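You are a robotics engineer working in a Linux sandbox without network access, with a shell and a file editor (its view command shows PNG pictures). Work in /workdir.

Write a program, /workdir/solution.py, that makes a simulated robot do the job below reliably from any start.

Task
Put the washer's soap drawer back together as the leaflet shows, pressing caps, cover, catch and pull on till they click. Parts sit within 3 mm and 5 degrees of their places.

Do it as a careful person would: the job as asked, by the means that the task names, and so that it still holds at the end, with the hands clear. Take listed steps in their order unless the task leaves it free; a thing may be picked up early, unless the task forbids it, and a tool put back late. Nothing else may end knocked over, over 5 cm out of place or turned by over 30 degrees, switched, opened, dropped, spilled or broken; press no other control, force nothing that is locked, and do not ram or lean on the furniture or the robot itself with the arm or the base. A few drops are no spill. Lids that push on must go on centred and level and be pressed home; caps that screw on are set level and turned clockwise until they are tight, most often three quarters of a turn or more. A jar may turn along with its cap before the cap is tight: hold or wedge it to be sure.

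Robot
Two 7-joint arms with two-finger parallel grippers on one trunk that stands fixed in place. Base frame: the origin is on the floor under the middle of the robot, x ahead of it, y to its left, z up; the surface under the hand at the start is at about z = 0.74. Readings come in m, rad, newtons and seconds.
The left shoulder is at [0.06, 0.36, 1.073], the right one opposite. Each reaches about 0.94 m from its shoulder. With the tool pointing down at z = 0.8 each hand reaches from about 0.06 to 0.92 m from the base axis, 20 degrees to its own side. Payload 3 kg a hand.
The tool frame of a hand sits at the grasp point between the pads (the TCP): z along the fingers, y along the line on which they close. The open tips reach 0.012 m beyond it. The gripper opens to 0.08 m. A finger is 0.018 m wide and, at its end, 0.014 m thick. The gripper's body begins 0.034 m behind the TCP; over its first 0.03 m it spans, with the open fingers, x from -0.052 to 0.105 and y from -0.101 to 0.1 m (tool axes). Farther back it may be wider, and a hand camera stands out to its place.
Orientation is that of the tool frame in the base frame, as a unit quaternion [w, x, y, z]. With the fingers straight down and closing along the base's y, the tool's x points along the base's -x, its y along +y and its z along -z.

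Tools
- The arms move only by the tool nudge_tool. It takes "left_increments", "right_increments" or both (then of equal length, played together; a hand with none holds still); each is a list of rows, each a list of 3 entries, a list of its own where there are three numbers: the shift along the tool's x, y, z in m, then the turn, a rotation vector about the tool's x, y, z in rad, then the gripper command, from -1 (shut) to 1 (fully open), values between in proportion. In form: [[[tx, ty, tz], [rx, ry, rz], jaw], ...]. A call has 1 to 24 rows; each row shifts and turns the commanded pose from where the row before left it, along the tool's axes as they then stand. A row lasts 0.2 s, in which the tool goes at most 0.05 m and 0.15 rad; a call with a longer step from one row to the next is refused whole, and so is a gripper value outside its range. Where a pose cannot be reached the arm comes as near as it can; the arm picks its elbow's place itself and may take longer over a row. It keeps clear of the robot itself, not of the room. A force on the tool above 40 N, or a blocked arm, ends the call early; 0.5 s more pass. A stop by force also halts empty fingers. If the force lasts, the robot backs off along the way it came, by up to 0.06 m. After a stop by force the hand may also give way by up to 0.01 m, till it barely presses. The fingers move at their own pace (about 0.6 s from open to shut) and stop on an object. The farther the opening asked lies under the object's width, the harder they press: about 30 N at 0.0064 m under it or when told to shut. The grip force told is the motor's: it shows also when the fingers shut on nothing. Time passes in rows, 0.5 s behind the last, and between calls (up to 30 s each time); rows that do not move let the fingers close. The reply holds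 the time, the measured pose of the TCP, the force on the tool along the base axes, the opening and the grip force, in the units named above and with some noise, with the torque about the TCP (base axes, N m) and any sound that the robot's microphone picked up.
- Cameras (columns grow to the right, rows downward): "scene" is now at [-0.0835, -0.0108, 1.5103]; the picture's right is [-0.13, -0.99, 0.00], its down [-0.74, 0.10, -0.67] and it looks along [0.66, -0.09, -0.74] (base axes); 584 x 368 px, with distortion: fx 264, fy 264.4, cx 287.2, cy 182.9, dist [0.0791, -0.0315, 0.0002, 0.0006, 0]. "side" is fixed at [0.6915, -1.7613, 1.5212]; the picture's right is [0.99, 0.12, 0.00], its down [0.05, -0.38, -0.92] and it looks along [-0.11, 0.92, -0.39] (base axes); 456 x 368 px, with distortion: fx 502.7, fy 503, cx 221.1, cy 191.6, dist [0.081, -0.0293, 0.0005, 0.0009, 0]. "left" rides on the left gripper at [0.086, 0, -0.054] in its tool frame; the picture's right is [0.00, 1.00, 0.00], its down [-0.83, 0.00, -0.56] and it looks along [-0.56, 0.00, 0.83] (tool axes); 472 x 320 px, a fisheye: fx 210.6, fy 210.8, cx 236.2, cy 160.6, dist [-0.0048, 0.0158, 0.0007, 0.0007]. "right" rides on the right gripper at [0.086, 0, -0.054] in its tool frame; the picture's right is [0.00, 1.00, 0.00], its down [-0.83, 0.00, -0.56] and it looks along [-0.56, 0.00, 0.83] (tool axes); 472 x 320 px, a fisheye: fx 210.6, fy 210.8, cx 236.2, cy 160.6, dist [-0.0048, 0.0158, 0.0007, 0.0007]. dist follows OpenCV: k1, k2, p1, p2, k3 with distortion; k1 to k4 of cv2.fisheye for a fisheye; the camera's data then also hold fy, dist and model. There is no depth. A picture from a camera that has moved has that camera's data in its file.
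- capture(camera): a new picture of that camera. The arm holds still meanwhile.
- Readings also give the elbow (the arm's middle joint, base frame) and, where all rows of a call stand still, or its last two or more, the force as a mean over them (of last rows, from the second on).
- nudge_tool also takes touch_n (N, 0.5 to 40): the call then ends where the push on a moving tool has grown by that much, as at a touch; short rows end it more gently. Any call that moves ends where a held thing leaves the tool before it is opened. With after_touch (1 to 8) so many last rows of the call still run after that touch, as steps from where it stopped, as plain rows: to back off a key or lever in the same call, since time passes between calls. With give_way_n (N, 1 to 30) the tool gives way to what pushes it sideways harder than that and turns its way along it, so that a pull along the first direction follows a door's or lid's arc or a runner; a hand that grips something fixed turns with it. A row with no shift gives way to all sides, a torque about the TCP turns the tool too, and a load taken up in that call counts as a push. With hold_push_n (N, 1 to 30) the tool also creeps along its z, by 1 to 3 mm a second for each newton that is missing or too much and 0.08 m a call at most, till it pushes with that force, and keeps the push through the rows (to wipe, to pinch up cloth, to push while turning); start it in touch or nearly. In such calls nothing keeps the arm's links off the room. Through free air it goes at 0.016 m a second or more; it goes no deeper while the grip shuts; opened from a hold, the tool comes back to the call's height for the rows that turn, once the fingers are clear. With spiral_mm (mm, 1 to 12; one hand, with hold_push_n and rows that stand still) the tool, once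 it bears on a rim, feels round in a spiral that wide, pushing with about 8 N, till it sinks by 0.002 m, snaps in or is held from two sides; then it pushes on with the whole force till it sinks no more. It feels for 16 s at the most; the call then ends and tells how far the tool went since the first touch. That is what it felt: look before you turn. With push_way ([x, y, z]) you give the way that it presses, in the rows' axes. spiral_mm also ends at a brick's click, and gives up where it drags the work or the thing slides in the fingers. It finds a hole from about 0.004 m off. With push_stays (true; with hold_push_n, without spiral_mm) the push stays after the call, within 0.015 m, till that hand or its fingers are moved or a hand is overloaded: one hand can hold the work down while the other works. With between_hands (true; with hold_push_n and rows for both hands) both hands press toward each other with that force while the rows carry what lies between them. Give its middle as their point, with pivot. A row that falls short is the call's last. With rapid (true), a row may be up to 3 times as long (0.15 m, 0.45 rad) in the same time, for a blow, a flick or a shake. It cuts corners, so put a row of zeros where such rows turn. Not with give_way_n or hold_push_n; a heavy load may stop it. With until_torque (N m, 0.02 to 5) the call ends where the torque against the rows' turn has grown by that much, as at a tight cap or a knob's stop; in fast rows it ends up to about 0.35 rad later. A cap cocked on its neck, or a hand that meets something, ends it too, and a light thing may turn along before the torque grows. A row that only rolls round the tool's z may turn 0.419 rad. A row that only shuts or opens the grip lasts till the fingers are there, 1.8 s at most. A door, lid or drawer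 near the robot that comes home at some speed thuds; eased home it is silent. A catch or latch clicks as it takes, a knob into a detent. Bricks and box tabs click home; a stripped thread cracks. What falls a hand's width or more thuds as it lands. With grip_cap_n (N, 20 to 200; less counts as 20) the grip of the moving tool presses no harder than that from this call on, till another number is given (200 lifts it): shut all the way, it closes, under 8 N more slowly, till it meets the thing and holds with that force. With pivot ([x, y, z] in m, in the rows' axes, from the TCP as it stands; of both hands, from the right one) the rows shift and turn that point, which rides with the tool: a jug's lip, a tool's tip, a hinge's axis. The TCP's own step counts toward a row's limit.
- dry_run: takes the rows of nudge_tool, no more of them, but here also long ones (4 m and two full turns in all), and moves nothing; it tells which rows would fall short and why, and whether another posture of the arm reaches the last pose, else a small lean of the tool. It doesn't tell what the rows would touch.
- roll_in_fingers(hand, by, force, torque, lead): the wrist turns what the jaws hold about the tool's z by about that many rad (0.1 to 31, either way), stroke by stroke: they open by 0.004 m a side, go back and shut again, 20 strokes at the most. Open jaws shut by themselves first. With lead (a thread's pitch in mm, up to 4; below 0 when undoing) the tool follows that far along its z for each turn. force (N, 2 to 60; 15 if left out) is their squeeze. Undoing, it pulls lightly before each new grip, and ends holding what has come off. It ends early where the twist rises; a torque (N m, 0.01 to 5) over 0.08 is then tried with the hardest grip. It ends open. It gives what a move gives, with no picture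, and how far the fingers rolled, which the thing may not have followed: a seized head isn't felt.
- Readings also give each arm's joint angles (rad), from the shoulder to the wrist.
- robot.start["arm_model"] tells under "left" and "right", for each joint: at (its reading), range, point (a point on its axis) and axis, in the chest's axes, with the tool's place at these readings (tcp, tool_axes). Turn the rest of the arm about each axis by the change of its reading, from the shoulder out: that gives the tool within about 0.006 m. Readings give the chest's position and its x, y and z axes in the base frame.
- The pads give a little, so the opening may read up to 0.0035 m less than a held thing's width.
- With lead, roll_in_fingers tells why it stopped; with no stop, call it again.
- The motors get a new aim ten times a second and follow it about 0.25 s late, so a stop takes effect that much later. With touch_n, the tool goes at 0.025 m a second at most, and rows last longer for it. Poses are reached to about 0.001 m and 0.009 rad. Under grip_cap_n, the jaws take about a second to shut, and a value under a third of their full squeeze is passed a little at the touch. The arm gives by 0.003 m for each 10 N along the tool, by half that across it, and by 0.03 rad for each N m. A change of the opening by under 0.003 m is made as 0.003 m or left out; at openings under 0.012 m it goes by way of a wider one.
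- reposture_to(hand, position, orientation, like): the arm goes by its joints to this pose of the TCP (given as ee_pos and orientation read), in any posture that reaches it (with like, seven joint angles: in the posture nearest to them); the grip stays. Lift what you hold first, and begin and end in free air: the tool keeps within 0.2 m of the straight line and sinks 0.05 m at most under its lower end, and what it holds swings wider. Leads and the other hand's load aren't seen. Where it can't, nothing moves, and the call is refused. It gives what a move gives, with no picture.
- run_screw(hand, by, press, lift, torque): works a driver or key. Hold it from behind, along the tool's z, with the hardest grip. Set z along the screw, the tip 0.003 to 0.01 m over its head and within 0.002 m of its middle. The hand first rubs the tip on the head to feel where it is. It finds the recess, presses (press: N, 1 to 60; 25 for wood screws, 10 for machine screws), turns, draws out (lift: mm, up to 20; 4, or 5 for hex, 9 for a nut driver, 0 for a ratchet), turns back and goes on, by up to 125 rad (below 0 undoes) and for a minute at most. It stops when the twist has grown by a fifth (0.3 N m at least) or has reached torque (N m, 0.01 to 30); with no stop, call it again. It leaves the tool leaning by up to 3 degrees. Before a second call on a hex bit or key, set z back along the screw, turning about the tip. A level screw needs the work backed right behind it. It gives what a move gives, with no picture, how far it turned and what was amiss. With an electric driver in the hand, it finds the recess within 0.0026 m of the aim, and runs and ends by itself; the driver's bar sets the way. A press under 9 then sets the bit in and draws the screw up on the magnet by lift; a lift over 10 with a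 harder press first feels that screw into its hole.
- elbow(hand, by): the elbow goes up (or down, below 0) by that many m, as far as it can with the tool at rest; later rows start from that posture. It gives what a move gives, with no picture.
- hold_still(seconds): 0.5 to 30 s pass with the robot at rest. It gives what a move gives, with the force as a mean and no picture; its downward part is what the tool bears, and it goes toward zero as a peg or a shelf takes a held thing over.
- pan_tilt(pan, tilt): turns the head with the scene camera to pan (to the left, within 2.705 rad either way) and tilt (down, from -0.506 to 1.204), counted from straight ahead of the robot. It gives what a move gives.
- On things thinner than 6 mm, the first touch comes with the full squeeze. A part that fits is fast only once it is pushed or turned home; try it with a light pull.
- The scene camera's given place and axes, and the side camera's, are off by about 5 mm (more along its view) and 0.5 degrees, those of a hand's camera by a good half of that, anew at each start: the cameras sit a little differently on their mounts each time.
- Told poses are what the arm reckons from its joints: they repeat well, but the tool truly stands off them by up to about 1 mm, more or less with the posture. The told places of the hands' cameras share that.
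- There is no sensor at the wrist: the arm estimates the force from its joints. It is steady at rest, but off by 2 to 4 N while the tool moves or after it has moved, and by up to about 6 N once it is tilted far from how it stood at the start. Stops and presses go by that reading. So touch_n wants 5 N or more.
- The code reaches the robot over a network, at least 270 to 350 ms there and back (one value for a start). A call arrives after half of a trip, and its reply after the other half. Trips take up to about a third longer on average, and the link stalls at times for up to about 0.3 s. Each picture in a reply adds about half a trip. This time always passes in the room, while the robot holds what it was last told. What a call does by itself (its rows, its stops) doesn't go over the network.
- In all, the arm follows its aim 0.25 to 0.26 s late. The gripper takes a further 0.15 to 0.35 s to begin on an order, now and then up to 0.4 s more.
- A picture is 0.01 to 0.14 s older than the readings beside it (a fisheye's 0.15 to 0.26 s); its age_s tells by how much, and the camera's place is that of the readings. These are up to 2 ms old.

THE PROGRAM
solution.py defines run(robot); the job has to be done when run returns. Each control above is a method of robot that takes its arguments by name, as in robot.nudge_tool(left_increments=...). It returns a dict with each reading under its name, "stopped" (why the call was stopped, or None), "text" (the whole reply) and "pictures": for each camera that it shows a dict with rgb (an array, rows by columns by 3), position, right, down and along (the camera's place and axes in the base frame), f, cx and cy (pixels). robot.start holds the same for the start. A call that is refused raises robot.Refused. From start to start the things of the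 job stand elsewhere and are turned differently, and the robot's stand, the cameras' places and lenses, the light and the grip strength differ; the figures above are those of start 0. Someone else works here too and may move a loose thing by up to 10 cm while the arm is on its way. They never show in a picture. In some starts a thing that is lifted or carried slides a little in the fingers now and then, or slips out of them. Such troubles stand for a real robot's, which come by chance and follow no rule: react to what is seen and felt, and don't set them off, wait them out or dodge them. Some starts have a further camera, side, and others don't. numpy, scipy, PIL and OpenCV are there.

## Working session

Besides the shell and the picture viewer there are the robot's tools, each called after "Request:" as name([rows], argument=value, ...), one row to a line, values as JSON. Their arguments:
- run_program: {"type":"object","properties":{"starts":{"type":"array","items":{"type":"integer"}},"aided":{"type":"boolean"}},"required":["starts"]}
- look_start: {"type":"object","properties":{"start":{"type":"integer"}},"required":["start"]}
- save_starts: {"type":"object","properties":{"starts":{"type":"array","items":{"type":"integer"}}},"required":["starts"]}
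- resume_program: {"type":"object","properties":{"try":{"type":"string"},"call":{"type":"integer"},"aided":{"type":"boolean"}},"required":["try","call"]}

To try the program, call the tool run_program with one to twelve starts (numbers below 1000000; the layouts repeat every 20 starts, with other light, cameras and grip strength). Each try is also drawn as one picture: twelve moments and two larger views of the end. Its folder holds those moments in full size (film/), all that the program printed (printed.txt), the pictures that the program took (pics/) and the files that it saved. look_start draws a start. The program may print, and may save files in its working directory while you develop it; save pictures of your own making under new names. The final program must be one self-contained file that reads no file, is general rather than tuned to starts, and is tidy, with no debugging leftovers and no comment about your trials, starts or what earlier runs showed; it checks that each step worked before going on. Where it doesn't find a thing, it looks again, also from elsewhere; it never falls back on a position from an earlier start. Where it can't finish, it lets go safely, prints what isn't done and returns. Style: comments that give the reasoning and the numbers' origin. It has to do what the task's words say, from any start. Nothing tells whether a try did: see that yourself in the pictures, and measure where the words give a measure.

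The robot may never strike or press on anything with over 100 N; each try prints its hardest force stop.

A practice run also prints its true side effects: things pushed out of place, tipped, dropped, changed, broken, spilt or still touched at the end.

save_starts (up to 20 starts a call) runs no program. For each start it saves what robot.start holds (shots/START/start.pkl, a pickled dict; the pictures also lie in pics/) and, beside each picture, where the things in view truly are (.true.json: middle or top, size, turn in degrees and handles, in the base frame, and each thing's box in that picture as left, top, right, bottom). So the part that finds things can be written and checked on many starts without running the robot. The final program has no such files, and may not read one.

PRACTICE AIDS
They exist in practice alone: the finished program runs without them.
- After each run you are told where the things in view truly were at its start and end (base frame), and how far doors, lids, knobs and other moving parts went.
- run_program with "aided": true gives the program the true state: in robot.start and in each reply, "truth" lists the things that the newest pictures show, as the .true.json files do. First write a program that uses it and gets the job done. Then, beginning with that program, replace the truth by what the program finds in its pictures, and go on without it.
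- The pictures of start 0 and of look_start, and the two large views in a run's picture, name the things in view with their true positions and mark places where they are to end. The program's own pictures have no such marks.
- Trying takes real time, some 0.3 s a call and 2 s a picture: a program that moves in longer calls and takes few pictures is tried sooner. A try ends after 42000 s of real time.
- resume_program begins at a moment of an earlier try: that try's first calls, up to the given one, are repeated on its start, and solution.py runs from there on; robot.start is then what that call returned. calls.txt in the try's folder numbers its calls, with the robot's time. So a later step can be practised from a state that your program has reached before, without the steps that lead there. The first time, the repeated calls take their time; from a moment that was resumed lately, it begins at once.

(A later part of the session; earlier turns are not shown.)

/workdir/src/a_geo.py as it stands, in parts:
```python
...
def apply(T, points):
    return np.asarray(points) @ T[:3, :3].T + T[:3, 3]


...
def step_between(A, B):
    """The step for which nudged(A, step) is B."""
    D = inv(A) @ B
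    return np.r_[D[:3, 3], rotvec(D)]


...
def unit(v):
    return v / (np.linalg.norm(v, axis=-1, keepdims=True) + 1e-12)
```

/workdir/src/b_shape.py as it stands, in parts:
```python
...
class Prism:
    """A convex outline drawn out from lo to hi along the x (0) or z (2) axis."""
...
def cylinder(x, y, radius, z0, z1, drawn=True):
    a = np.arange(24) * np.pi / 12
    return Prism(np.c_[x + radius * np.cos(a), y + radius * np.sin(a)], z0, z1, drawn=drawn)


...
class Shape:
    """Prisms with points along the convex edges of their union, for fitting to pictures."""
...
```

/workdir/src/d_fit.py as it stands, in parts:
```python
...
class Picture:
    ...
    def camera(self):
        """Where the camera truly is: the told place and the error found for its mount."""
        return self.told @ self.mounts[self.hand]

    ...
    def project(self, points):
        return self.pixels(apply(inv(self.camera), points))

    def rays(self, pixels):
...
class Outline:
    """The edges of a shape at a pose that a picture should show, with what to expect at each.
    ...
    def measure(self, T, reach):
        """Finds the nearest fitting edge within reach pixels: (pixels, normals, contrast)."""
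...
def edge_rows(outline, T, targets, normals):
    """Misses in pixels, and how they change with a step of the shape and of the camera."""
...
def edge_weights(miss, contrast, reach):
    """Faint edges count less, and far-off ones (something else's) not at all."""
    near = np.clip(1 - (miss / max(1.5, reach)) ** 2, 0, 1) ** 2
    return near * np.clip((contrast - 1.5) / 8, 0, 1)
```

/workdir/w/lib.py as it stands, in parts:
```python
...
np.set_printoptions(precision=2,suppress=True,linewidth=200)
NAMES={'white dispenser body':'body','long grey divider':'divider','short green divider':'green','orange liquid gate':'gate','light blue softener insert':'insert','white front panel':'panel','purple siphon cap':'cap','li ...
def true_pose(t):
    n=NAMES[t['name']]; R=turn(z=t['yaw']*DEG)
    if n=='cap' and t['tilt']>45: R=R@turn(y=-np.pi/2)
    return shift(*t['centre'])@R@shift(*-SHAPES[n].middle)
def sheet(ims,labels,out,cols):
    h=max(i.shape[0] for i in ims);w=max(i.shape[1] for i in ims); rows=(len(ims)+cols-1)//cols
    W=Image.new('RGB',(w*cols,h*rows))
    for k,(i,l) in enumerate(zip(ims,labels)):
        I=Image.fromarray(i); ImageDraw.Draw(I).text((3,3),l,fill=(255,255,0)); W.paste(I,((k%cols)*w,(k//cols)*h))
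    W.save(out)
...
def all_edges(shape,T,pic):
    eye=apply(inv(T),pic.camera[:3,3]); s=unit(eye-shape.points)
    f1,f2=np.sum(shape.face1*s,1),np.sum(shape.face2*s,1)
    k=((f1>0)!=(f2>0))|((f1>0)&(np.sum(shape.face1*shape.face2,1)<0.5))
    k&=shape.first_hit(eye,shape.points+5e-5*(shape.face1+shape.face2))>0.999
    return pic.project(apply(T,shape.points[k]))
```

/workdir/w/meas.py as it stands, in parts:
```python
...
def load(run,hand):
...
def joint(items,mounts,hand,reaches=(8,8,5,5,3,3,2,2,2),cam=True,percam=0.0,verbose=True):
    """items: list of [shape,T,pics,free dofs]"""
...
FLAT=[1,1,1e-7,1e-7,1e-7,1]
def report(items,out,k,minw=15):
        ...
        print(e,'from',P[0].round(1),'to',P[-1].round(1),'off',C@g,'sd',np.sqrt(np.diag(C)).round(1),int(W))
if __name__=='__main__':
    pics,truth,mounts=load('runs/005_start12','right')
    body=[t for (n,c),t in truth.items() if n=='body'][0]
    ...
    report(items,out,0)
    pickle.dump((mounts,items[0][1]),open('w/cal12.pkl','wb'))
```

```bash
cd /workdir; cat > w/meas2.py <<'EOF'
exec(open('/workdir/w/meas.py').read().split("if __name__")[0])
S=[1e3,1e3,1e3,57.3,57.3,57.3]
pics,truth,mounts=load('runs/005_start12','right')
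mounts['right']=pickle.load(open('w/cal12.pkl','rb'))[0]['right']
tags={'body':'body','insert':'insert','cover':'cover','catch':'catch','pull':'pull','panel':'panel','divider':'long grey'}
items=[];names=[]
for n,tag in tags.items():
    t=[t for (m,c),t in truth.items() if m==n][0]; T=true_pose(t); T[2,3]=0.74
    items.append([SHAPES[n],T,[p for p in pics if tag in p.tag],FLAT]); names.append(n)
T0=[it[1].copy() for it in items]
out=joint(items,mounts,'right',cam=False)
for k,n in enumerate(names):
    print(n,(items[k][1]-T0[k])[:3,3]*1e3,step_between(T0[k],items[k][1])*S)
    if n in sys.argv[1:]: report(items,out,k,8)
pickle.dump({n:items[k][1] for k,n in enumerate(names)},open('w/poses12.pkl','wb'))
EOF
python3 w/meas2.py insert cover catch pull panel divider | cut -c1-120
cat > w/ov.py <<'EOF'
exec(open('/workdir/w/meas.py').read().split("if __name__")[0])
pics,truth,mounts=load('runs/005_start12','right')
mounts['right']=pickle.load(open('w/cal12.pkl','rb'))[0]['right']
poses=pickle.load(open('w/poses12.pkl','rb'))
def tile(n,i,c,half_mm,size=460):
    p=pics[i];T=poses[n]; c=apply(T,np.array(c)*MM); d=np.linalg.norm(c-p.camera[:3,3])
    # upright pinhole view
    z=unit(c-p.camera[:3,3]); x=unit(-p.camera[:3,0]-z*(-p.camera[:3,0]@z)); y=np.cross(z,x)
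    g=(np.arange(size)-size/2+.5)*2*half_mm*MM/size
    P=c+g[None,:,None]*x+g[:,None,None]*y
    uv=p.project(P).astype(np.float32)
    im=cv2.remap(p.rgb,uv,None,cv2.INTER_CUBIC)
    lo,hi=np.percentile(im,[0.5,99.8]); im=np.clip((im-lo)/(hi-lo)*255,0,255).astype(np.uint8)
    r=p.rays(all_edges(SHAPES[n],T,p)); Q=p.camera[:3,3]+r*(d/(r@z))[:,None]-c
    for u in np.c_[Q@x,Q@y]*size/(2*half_mm*MM)+size/2-.5:
        if abs(u).max()<2000: cv2.circle(im,(int(u[0]*16),int(u[1]*16)),14,(255,0,255),-1,cv2.LINE_AA,4)
    return im,f'{n} {i} +-{half_mm}mm'
if __name__=='__main__':
    L=[tile(*a) for a in eval(sys.argv[1])]
    sheet([a for a,b in L],[b for a,b in L],'w/m.png',4)
EOF
python3 w/ov.py "[('body',7,(75,30,18),25),('body',3,(75,30,18),25),('body',1,(75,30,25),20),('body',13,(75,30,25),25),('body',8,(-95,-30,25),25),('body',9,(-95,-30,25),25),('body',2,(-95,-30,35),20),('body',14,(-95,-30,35),25),('body',1,(120,0,45),27),('body',10,(125,0,35),35),('body',7,(120,0,40),28),('body',3,(115,0,35),25)]"
```

```text
body [0.75 1.91 0.  ] [ 1.16  1.69  0.   -0.   -0.   -0.04]
insert [-0.13  1.55 -0.  ] [ 0.13 -1.55 -0.    0.   -0.   -0.13]
1 from [65.2 28.   0. ] to [-65.2  28.    0. ] off [-0.    0.04 -0.1 ] sd [1.  0.2 0.6] 151
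10 from [ 66.  -27.2   0. ] to [66.  27.2  0. ] off [ 0.18  0.   -0.03] sd [0.2 1.  1. ] 30
12 from [65.2 28.  42. ] to [-65.2  28.   42. ] off [ 0.   -0.02 -0.33] sd [1.  0.  0.1] 298
13 from [65.2 28.   0. ] to [-65.2  28.    0. ] off [-0.    0.04 -0.1 ] sd [1.  0.2 0.6] 151
14 from [-66.   28.    0.8] to [-66.   28.   41.2] off [ 0.32 -0.04  0.  ] sd [0.2 1.  1. ] 13
18 from [-61.9  25.5  42. ] to [61.9 25.5 42. ] off [-0.   -0.57 -0.24] sd [1.  0.1 0.1] 184
23 from [66.  28.   0.8] to [66.  28.  41.2] off [-0.33 -0.67 -0.  ] sd [0.9 0.3 1. ] 14
24 from [ 61.9 -25.5  42. ] to [-61.9 -25.5  42. ] off [ 0.    0.41 -0.41] sd [1.  0.1 0.1] 183
30 from [-65.2 -28.   42. ] to [ 65.2 -28.   42. ] off [-0.    0.01 -0.15] sd [1.  0.1 0.1] 288
39 from [63.5 23.9 42. ] to [ 63.5 -23.9  42. ] off [-0.13 -0.   -0.08] sd [0.1 1.  0.1] 108
45 from [ 66.  -27.2  42. ] to [66.  27.2 42. ] off [ 0.25 -0.    0.05] sd [0.1 1.  0.1] 108
46 from [ 66.  -27.2   0. ] to [66.  27.2  0. ] off [ 0.18  0.   -0.03] sd [0.2 1.  1. ] 30
47 from [66.  28.   0.8] to [66.  28.  41.2] off [-0.33 -0.67 -0.  ] sd [0.9 0.3 1. ] 14
50 from [-66.   28.    0.8] to [-66.   28.   41.2] off [ 0.32 -0.04  0.  ] sd [0.2 1.  1. ] 13
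51 from [-66.   27.2  42. ] to [-66.  -27.2  42. ] off [-0.24  0.    0.17] sd [0.1 1.  0.2] 110
57 from [-63.5 -23.9  42. ] to [-63.5  23.9  42. ] off [0.28 0.   0.05] sd [0.1 1.  0.2] 96
63 from [20.5 24.5 38. ] to [ 20.5 -24.5  38. ] off [ 0.1   0.   -0.73] sd [0.1 1.  0.5] 21
69 from [ 23.5 -24.5  38. ] to [23.5 24.5 38. ] off [-0.39 -0.    0.21] sd [0.3 1.  0.3] 22
cover [0.56 2.1  0.  ] [-1.08 -1.89  0.    0.    0.   -0.3 ]
9 from [62.2 27.5  9.5] to [-62.2  27.5   9.5] off [-0.    0.48  0.81] sd [1.  0.1 0.1] 139
21 from [-66.   23.7   9.5] to [-66.  -23.7   9.5] off [-0.73 -0.    0.48] sd [0.4 1.  0.4] 36
33 from [-62.2 -27.5   9.5] to [ 62.2 -27.5   9.5] off [ 0.   -0.19  0.49] sd [1.  0.  0.1] 202
45 from [ 66.  -23.7   9.5] to [66.  23.7  9.5] off [0.22 0.   0.34] sd [0.1 1.  0.1] 87
46 from [ 66.  -23.7   7. ] to [66.  23.7  7. ] off [-0.03  0.    0.01] sd [0.3 1.  1. ] 25
57 from [20.2  3.5 26. ] to [-20.2   3.5  26. ] off [-0.    0.02  0.1 ] sd [1.  0.1 0.1] 61
81 from [-20.2  -3.5  26. ] to [20.2 -3.5 26. ] off [-0.   -0.08  0.03] sd [1.  0.1 0.1] 91
catch [0.4  1.64 0.  ] [ 0.66 -1.55  0.   -0.    0.    0.49]
0 from [14.9  6.3 21.5] to [14.6  7.7 21.5] off [0.14 0.04 0.24] sd [0.3 1.  0.2] 8
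3 from [14.2  8.2 21.5] to [13.2  9.2 21.5] off [0.1  0.1  0.14] sd [0.7 0.7 0.2] 9
6 from [12.7  9.6 21.5] to [11.3  9.9 21.5] off [0.   0.02 0.26] sd [1.  0.3 0.2] 9
8 from [11.  10.  12.3] to [11.  10.  21.2] off [0.02 0.12 0.  ] sd [1.  0.2 1. ] 13
9 from [10.6 10.  21.5] to [-10.6  10.   21.5] off [-0.    0.13  0.46] sd [1.  0.1 0.1] 73
11 from [-11.   10.   12.3] to [-11.   10.   21.2] off [-0.01  0.09 -0.  ] sd [1.  0.2 1. ] 11
14 from [-13.    9.5  12.3] to [-13.    9.5  21.2] off [ 0.03 -0.05  0.  ] sd [0.9 0.5 1. ] 12
15 from [-13.2   9.2  21.5] to [-14.2   8.2  21.5] off [-0.05  0.05  0.34] sd [0.7 0.7 0.2] 9
17 from [-14.5   8.   12.3] to [-14.5   8.   21.2] off [-0.08  0.02  0.  ] sd [0.3 1.  1. ] 13
18 from [-14.6   7.7  21.5] to [-14.9   6.3  21.5] off [-0.08  0.02  0.21] sd [0.3 1.  0.2] 11
21 from [-15.    5.6  21.5] to [-15.   -5.6  21.5] off [-0.16 -0.    0.22] sd [0.1 1.  0.1] 63
24 from [-14.9  -6.3  21.5] to [-14.6  -7.7  21.5] off [-0.1  -0.03  0.26] sd [0.3 1.  0.2] 10
27 from [-14.2  -8.2  21.5] to [-13.2  -9.2  21.5] off [-0.01 -0.01  0.36] sd [0.7 0.7 0.2] 8
30 from [-12.7  -9.6  21.5] to [-11.3  -9.9  21.5] off [0.05 0.18 0.42] sd [1.  0.3 0.3] 8
32 from [-11.  -10.   12.3] to [-11.  -10.   21.2] off [-0.01 -0.06  0.  ] sd [1.  0.2 1. ] 11
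33 from [-10.6 -10.   21.5] to [ 10.6 -10.   21.5] off [0.   0.1  0.69] sd [1.  0.1 0.1] 59
35 from [ 11.  -10.   12.3] to [ 11.  -10.   21.2] off [ 0. -0. -0.] sd [1.  0.1 1. ] 13
45 from [15.  -5.6 21.5] to [15.   5.6 21.5] off [ 0.18 -0.    0.22] sd [0.1 1.  0.1] 47
47 from [15.   6.  12.3] to [15.   6.  21.2] off [0.2  0.03 0.  ] sd [0.2 1.  1. ] 12
56 from [11.   9.   0.3] to [11.  9. 12.] off [-0.02 -0.11  0.  ] sd [1.  0.2 1. ] 13
58 from [10.6  9.   0. ] to [-10.6   9.    0. ] off [0.   0.25 0.12] sd [1.  0.2 0.2] 54
59 from [-11.    9.    0.3] to [-11.   9.  12.] off [ 0.   -0.04  0.  ] sd [1.  0.2 1. ] 10
80 from [-11.   -9.    0.3] to [-11.  -9.  12.] off [ 0.04  0.19 -0.  ] sd [1.  0.2 1. ] 8
83 from [11.  -9.   0.3] to [11. -9. 12.] off [-0.01  0.14  0.  ] sd [1.  0.1 1. ] 12
89 from [12.7 -8.   0.3] to [12.7 -8.  12. ] off [-0.07  0.05  0.  ] sd [0.6 0.8 1. ] 8
94 from [13.  -6.7  0. ] to [13.   6.7  0. ] off [ 0.35 -0.    0.89] sd [0.3 1.  0.4] 24
pull [ 0.35  1.97 -0.  ] [ 1.42  1.41 -0.    0.    0.   -0.49]
2 from [ 8.  50.   0.7] to [ 8.  50.  19.3] off [0.06 0.03 0.  ] sd [0.5 0.9 1. ] 13
9 from [ 3.9 52.  20. ] to [-3.9 52.  20. ] off [ 0.   -0.25  0.34] sd [1.  0.3 0.3] 24
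14 from [-6.5 51.5  0.7] to [-6.5 51.5 19.3] off [-0.02  0.04 -0.  ] sd [0.9 0.5 1. ] 12
21 from [-8.5 47.4 20. ] to [ -8.5 -47.4  20. ] off [-0.12  0.   -0.19] sd [0. 1. 0.] 261
22 from [-8.5 47.4  0. ] to [ -8.5 -47.4   0. ] off [-0.17 -0.   -0.23] sd [0.8 1.  0.6] 30
32 from [ -4.5 -52.    0.7] to [ -4.5 -52.   19.3] off [-0.03 -0.15 -0.  ] sd [1.  0.2 1. ] 11
33 from [ -3.9 -52.   20. ] to [  3.9 -52.   20. ] off [-0.   -0.11  0.05] sd [1.  0.1 0.2] 23
34 from [ -3.9 -52.    0. ] to [  3.9 -52.    0. ] off [-0.   -0.25  0.32] sd [1.  0.4 0.7] 8
44 from [  8.5 -48.    0.7] to [  8.5 -48.   19.3] off [-0.16  0.04 -0.  ] sd [0.3 1.  1. ] 9
45 from [  8.5 -47.4  20. ] to [ 8.5 47.4 20. ] off [ 0.13  0.   -0.19] sd [0.  1.  0.1] 262
46 from [  8.5 -47.4   0. ] to [ 8.5 47.4  0. ] off [ 0.16 -0.   -0.12] sd [0.6 1.  0.8] 21
panel [-0.19  1.89  0.  ] [ 1.45 -1.23  0.   -0.    0.    0.  ]
2 from [ 9.7 74.   0.9] to [ 9.7 74.  70.1] off [-0.25 -0.2   0.  ] sd [0.6 0.8 1. ] 29
5 from [ 9.  74.7  0.9] to [ 9.  74.7 70.1] off [-0.05 -0.07  0.  ] sd [0.8 0.6 1. ] 35
9 from [ 7.1 75.  71. ] to [-7.1 75.  71. ] off [-0.    0.31  0.26] sd [1.  0.1 0.2] 33
10 from [ 7.1 75.   0. ] to [-7.1 75.   0. ] off [-0.  0. -0.] sd [1.  0.3 1. ] 8
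14 from [-9.  74.7  0.9] to [-9.  74.7 70.1] off [ 0.05 -0.06 -0.  ] sd [0.8 0.6 1. ] 37
17 from [-9.7 74.   0.9] to [-9.7 74.  70.1] off [ 0.33 -0.02 -0.  ] sd [0.4 0.6 1. ] 53
21 from [-10.   72.1  71. ] to [-10.  -72.1  71. ] off [-0.01  0.    0.24] sd [0. 1. 0.] 368
22 from [-10.   72.1   0. ] to [-10.  -72.1   0. ] off [ 0.36 -0.   -0.2 ] sd [0.1 1.  0.2] 123
26 from [ -9.7 -74.    0.9] to [ -9.7 -74.   70.1] off [ 0.48  0.21 -0.  ] sd [0.4 0.9 1. ] 24
29 from [ -9.  -74.7   0.9] to [ -9.  -74.7  70.1] off [0.01 0.01 0.  ] sd [0.8 0.7 1. ] 27
33 from [ -7.1 -75.   71. ] to [  7.1 -75.   71. ] off [ 0.   -0.24  0.31] sd [1.  0.3 0.3] 33
38 from [  9.  -74.7   0.9] to [  9.  -74.7  70.1] off [-0.2   0.29  0.  ] sd [0.8 0.6 1. ] 31
41 from [  9.7 -74.    0.9] to [  9.7 -74.   70.1] off [-0.31  0.26  0.  ] sd [0.7 0.8 1. ] 28
44 from [ 10.  -73.    0.9] to [ 10.  -73.   70.1] off [-0.46 -0.21 -0.  ] sd [0.1 1.  1. ] 51
45 from [ 10.  -72.1  71. ] to [10.  72.1 71. ] off [0.11 0.   0.12] sd [0.  1.  0.1] 326
46 from [ 10.  -72.1   0. ] to [10.  72.1  0. ] off [-0.45  0.   -0.1 ] sd [0.1 1.  0.3] 51
47 from [10.  73.   0.9] to [10.  73.  70.1] off [-0.5  -0.03  0.  ] sd [0.2 1.  1. ] 19
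57 from [ 28.  -49.1  22. ] to [28.  49.1 22. ] off [-0.31  0.   -0.38] sd [0.1 1.  0.1] 186
58 from [ 28.  -49.1   4. ] to [28.  49.1  4. ] off [ 0.02 -0.   -0.  ] sd [0.3 1.  1. ] 52
59 from [28.  50.   4.9] to [28.  50.  21.1] off [-0.56  0.99 -0.  ] sd [0.4 0.6 1. ] 13
divider [0.18 1.26 0.  ] [ 1.27 -0.09  0.    0.   -0.   -0.33]
0 from [115.    1.5  46. ] to [-115.     1.5   46. ] off [-0.    0.69  0.54] sd [1.  0.2 0.3] 207
1 from [115.    1.5   0. ] to [-115.     1.5    0. ] off [0.   0.45 0.35] sd [1.  0.3 0.5] 181
2 from [-116.     1.5    1. ] to [-116.     1.5   45. ] off [-0.61 -0.35 -0.  ] sd [0.3 0.4 1. ] 29
6 from [-115.    -1.5   46. ] to [115.   -1.5  46. ] off [-0.   -0.24  0.75] sd [1.  0.3 0.4] 134
11 from [116.    1.5   1. ] to [116.    1.5  45. ] off [1.08 0.17 0.  ] sd [0.6 0.4 1. ] 27
```

View /workdir/w/m.png

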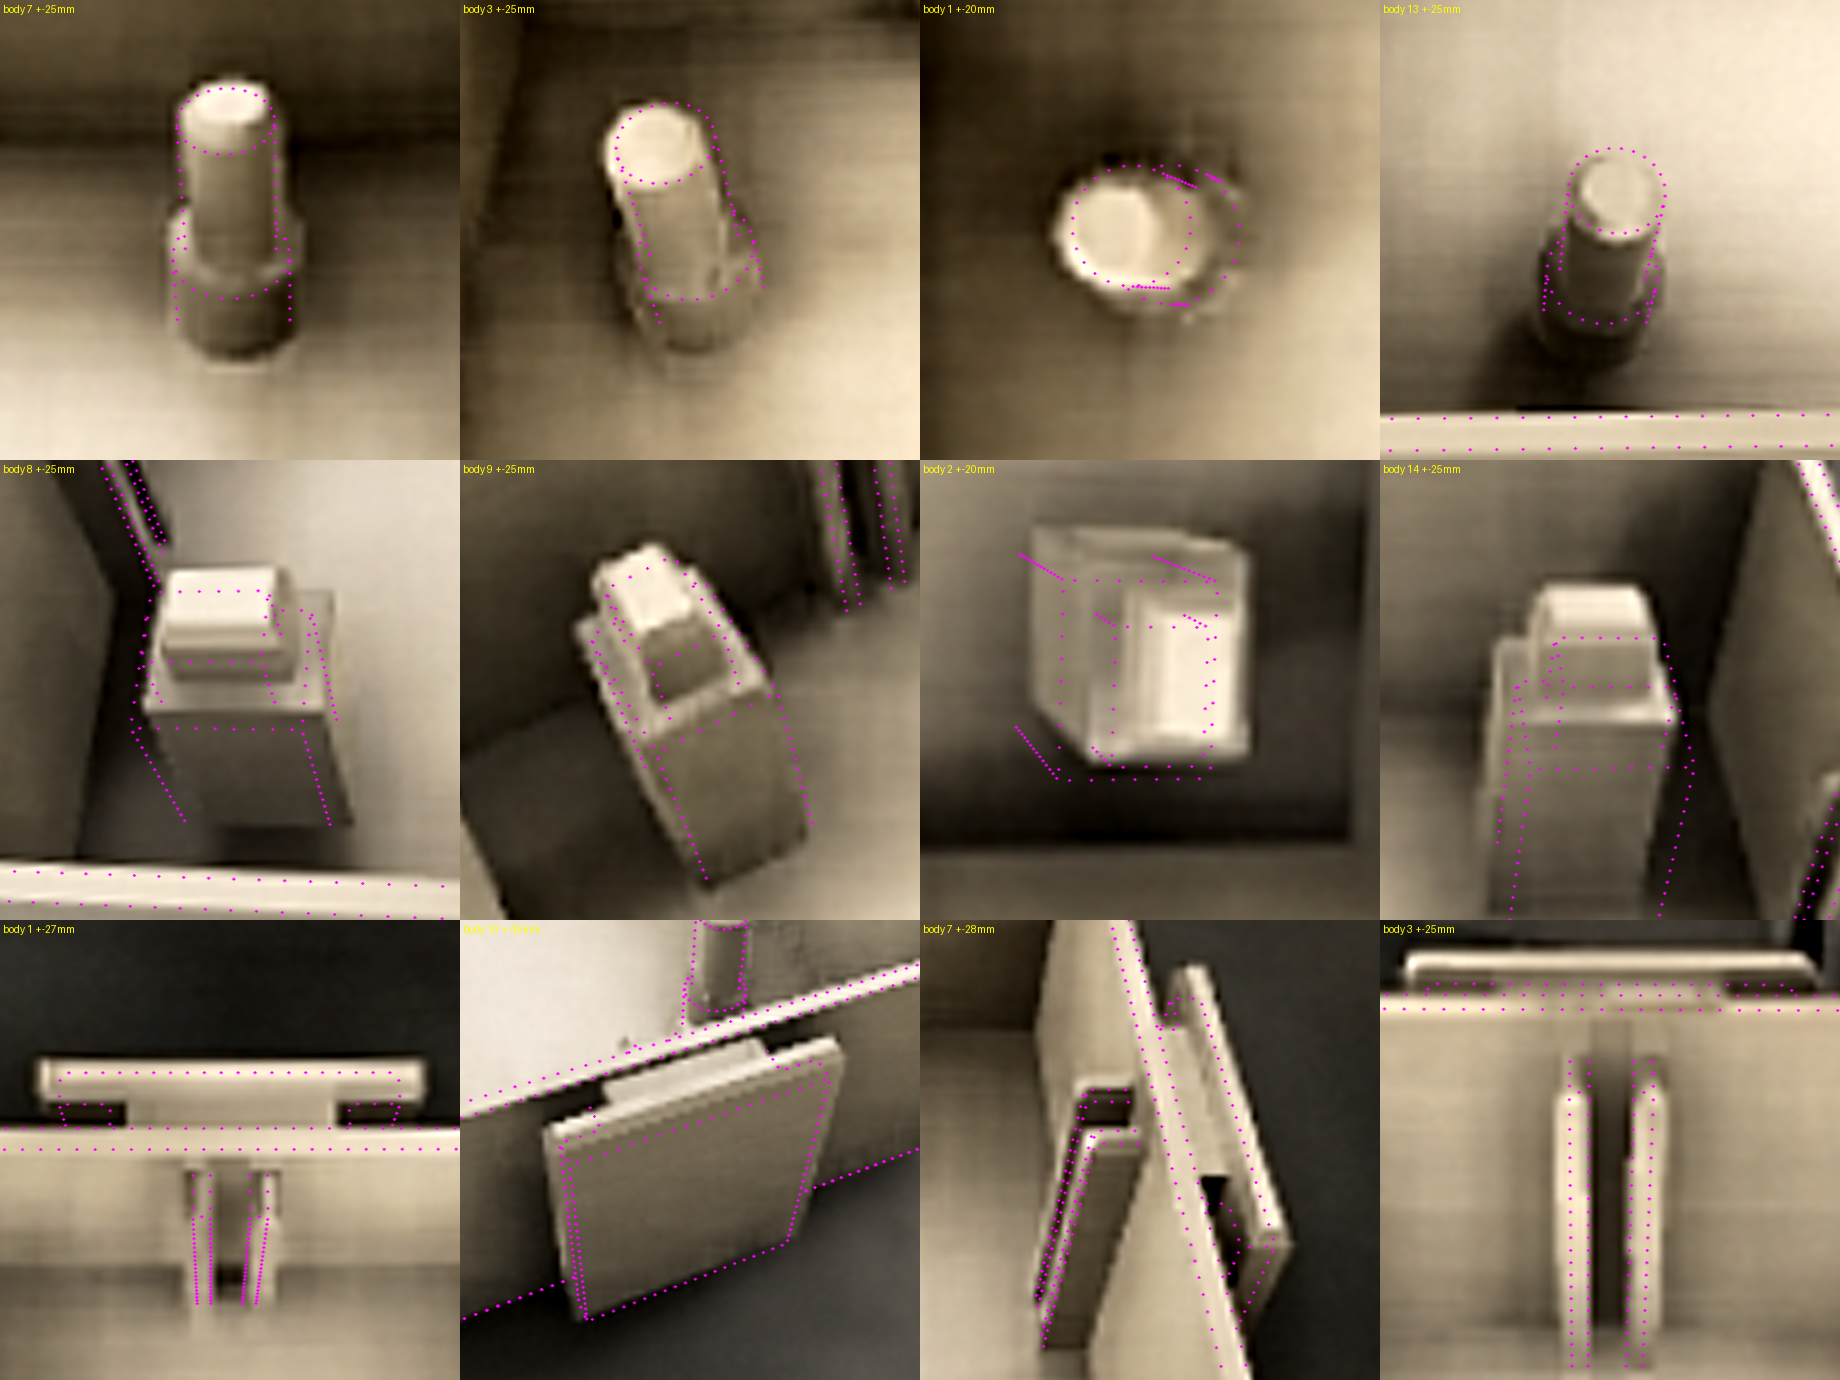

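```bash
cd /workdir; cat > w/sub.py <<'EOF'
exec(open('/workdir/w/ov.py').read().split("if __name__")[0])
def subfit(name,make,b,sel,T=None,PICS=None,fix=(),occl=None,tone=None,reaches=(4,3,3,2,2,2,2),label=''):
    """b: x0,x1,y0,y1,z0,z1"""
    b=np.array(b,float); T=poses[name] if T is None else T
    P=[p for p in (PICS or pics) if sel in p.tag]
    for reach in reaches:
        sh=Shape([make(b)],'grey'); H=np.eye(6)*0.3; g=np.zeros(6)
        for f in fix: H[f,f]=1e9
        for p in P:
            o=Outline(sh,T,p,[(FING,p.told@inv(CAMT))]+([(occl,T)] if occl else []))
            if len(o)<3: continue
            o.mix[:]=BRIGHT; o.either=~o.top|o.free
            tg,nm,ct=o.measure(T,reach); m,Jo,Jc=edge_rows(o,T,tg,nm); w=edge_weights(m,ct,reach)
            s=(o.points/MM-b[0::2])/(b[1::2]-b[0::2])
            J=np.stack([Jo[:,:3]*MM*(1-s),Jo[:,:3]*MM*s],-1).reshape(-1,6)
            H+=J.T@(J*w[:,None]); g+=J.T@(w*m)
        b+=np.linalg.solve(H,g)
    print(name,label,b.round(2),'centre',((b[0::2]+b[1::2])/2)[:2].round(2),'size',(b[1::2]-b[0::2]).round(2),'sd',(0.5*np.sqrt(np.diag(np.linalg.inv(H)))).round(2))
    return b
B=lambda b:box(*b)
def C(b):
    a=np.arange(24)*np.pi/12
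    return Prism(np.c_[(b[0]+b[1])/2+(b[1]-b[0])/2*np.cos(a),(b[2]+b[3])/2+(b[3]-b[2])/2*np.sin(a)],b[4],b[5])
if __name__=='__main__':
    W=Shape(tub(120,62.5,2.5,52))
    subfit('body',C,[70,80,25.7,35.7,14,34.5],'body',fix=(4,),occl=W,label='tube')
    subfit('body',C,[68,82,24,38,2.5,14],'body',occl=Shape(tub(120,62.5,2.5,52)+[cylinder(75,30.7,5,0,34)]),label='tube base')
    subfit('body',B,[-102,-84,-38,-24,2.5,34],'body',occl=Shape(tub(120,62.5,2.5,52)+[box(-100,-86,-36,-26,0,42)]),label='post')
    subfit('body',B,[-100,-86,-36,-26,34,42],'body',fix=(4,),occl=W,label='tongue')
    subfit('body',B,[124,129,-22,22,2,49.5],'body',occl=W,label='rail')
    subfit('body',B,[119,125,-12,12,2,49.5],'body',fix=(0,1,4),occl=Shape(tub(120,62.5,2.5,52)+[box(124,129,-22,22,2,49.5)]),label='neck')
    for s in (-1,1):
        subfit('body',B,[111.5,117.5,*sorted([s*2.3,s*5.3]),2.5,46],'body',fix=(1,4),occl=W,label='front rib')
        subfit('body',B,[-117.5,-111.5,*sorted([s*2.3,s*5.3]),2.5,46],'body',fix=(0,4),occl=W,label='rear rib')
        subfit('body',B,[*sorted([31+s*2.3,31+s*5.3]),54,60,2.5,46],'body',fix=(3,4),occl=W,label='green rib')
        subfit('body',B,[*sorted([-31+s*2.3,-31+s*5.3]),-60,-54,2.5,46],'body',fix=(2,4),occl=W,label='gate rib')
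EOF
python3 w/sub.py; python3 w/ov.py "[('insert',15,(0,0,35),45),('insert',18,(-25,0,20),25),('insert',17,(0,0,35),40),('insert',16,(10,0,30),40),('panel',33,(19,35,25),20),('panel',32,(19,35,25),25),('panel',34,(-10,0,25),40),('panel',35,(19,35,15),35),('cover',21,(50,20,8),25),('cover',19,(40,0,8),35),('divider',38,(31,0,30),30),('divider',39,(31,0,30),35)]"
```

```text
Traceback (most recent call last):
  File "/workdir/w/sub.py", line 1, in <module>
    exec(open('/workdir/w/ov.py').read().split("if __name__")[0])
    ~~~~^^^^^^^^^^^^^^^^^^^^^^^^^^^^^^^^^^^^^^^^^^^^^^^^^^^^^^^^^
  File "<string>", line 1
    exec(open('/workdir/w/meas.py').read().split("
                                                 ^
SyntaxError: unterminated string literal (detected at line 1)
```

View /workdir/w/m.png

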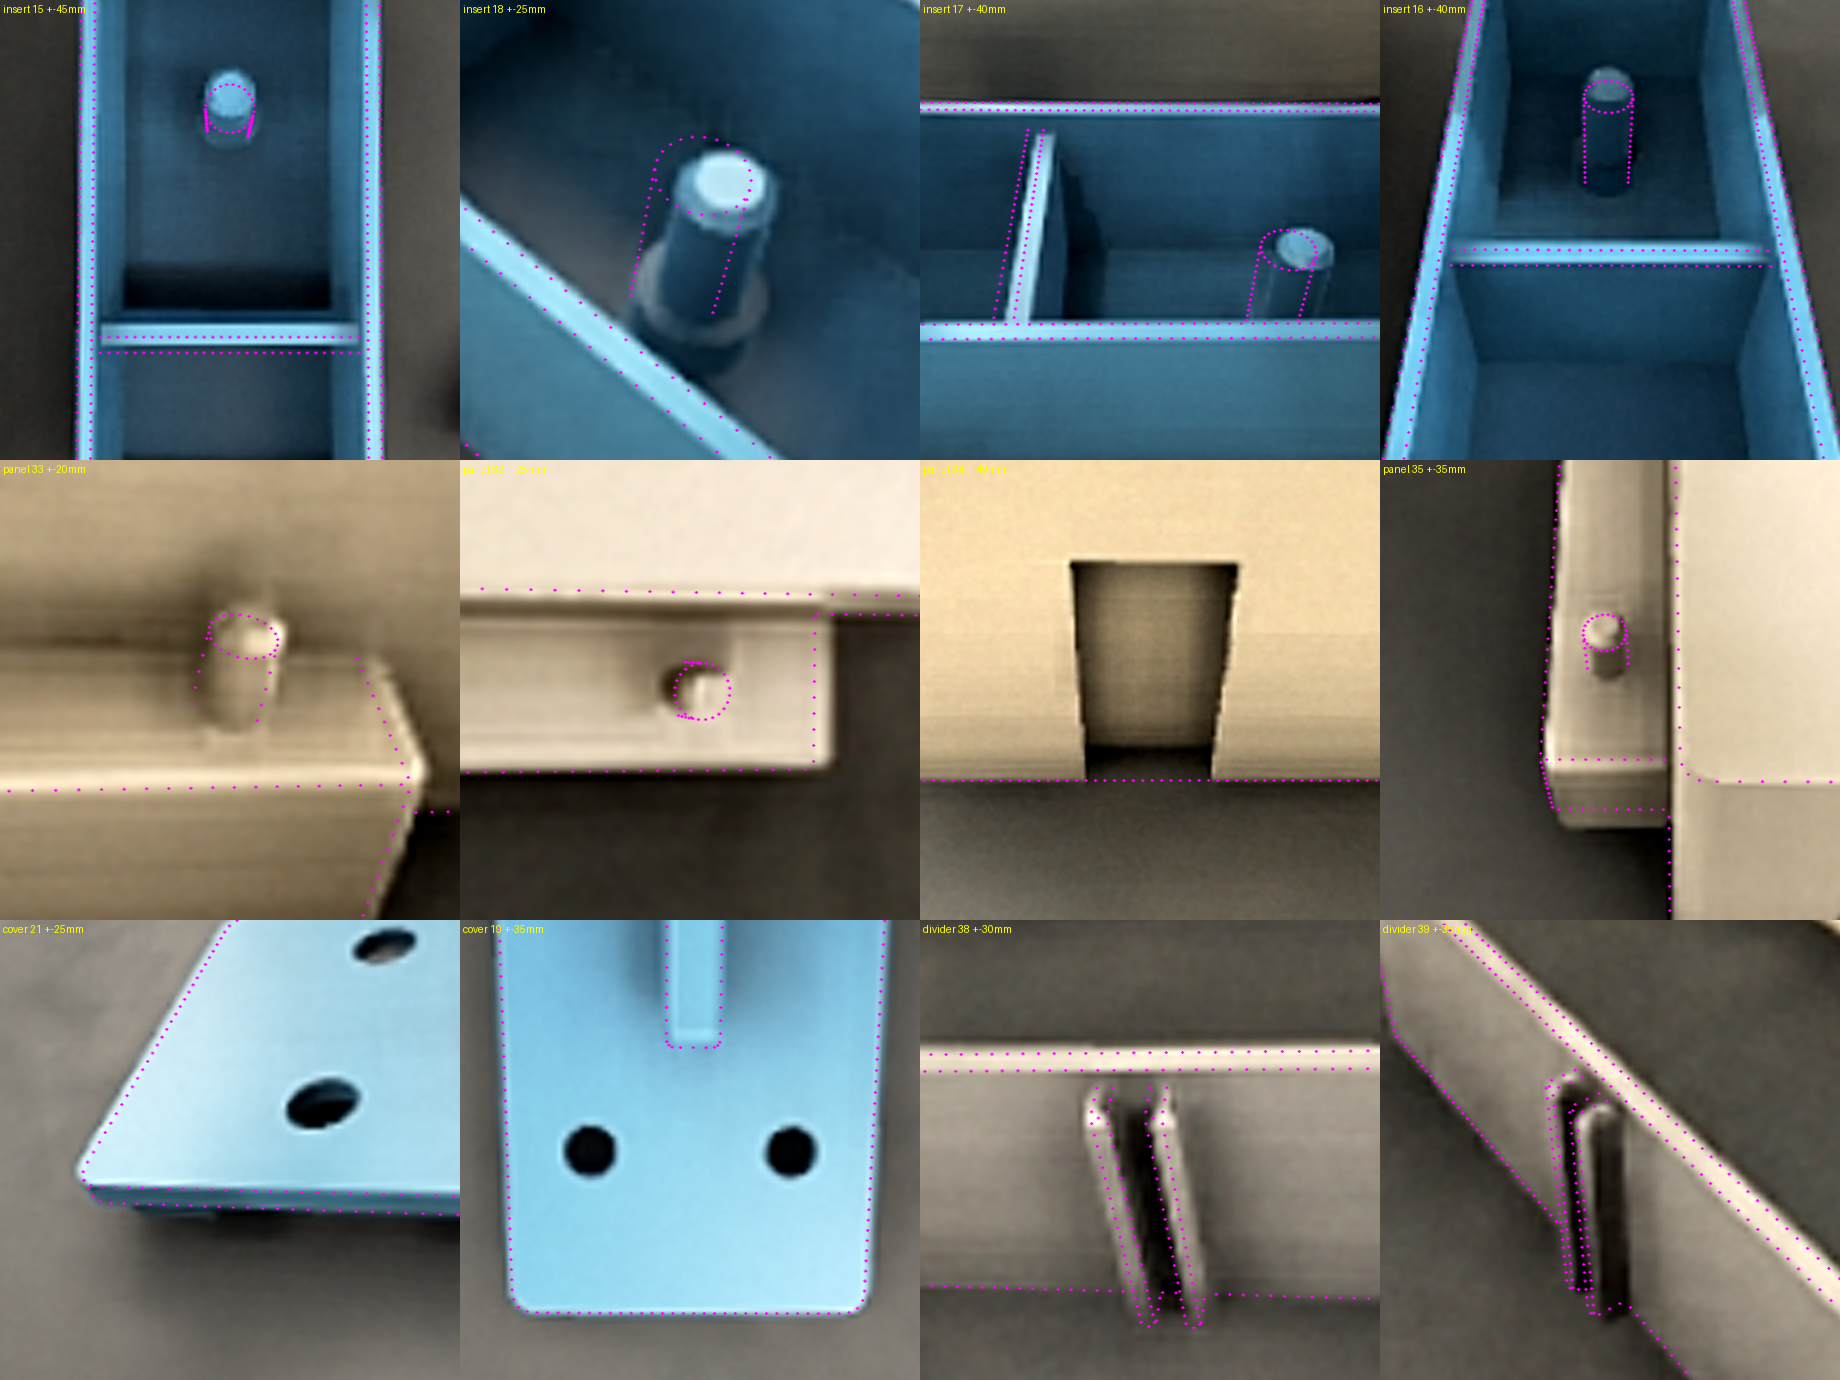

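```bash
cd /workdir; ls; ls runs src w shots | head -100; wc -l src/* w/*.py
```

```text
pics
runs
shots
solution.py
src
start0
w
runs:
002_start7
003_start7
004_start12
005_start12
005_start8
007_start12

shots:
0
1
10
11
12
13
14
15
16
17
18
19
2
20
22
29
3
31
34
4
42
49
5
6
69
7
8
9

src:
a_geo.py
b_shape.py
c_parts.py
d_fit.py

w:
base0.py
cal12.pkl
cam.py
hv.py
leaf.png
leaf.py
lib.py
m.png
m1.png
m2.png
m3.png
meas.py
meas2.py
mont.py
ov.py
poses12.pkl
scenes0.png
scenes1.png
show.py
sub.py
tr.py
   66 src/a_geo.py
  109 src/b_shape.py
   32 src/c_parts.py
  175 src/d_fit.py
   48 w/base0.py
   43 w/cam.py
   13 w/hv.py
   18 w/leaf.py
   30 w/lib.py
   55 w/meas.py
   15 w/meas2.py
   15 w/mont.py
   20 w/ov.py
   23 w/show.py
   36 w/sub.py
    6 w/tr.py
  704 total
```

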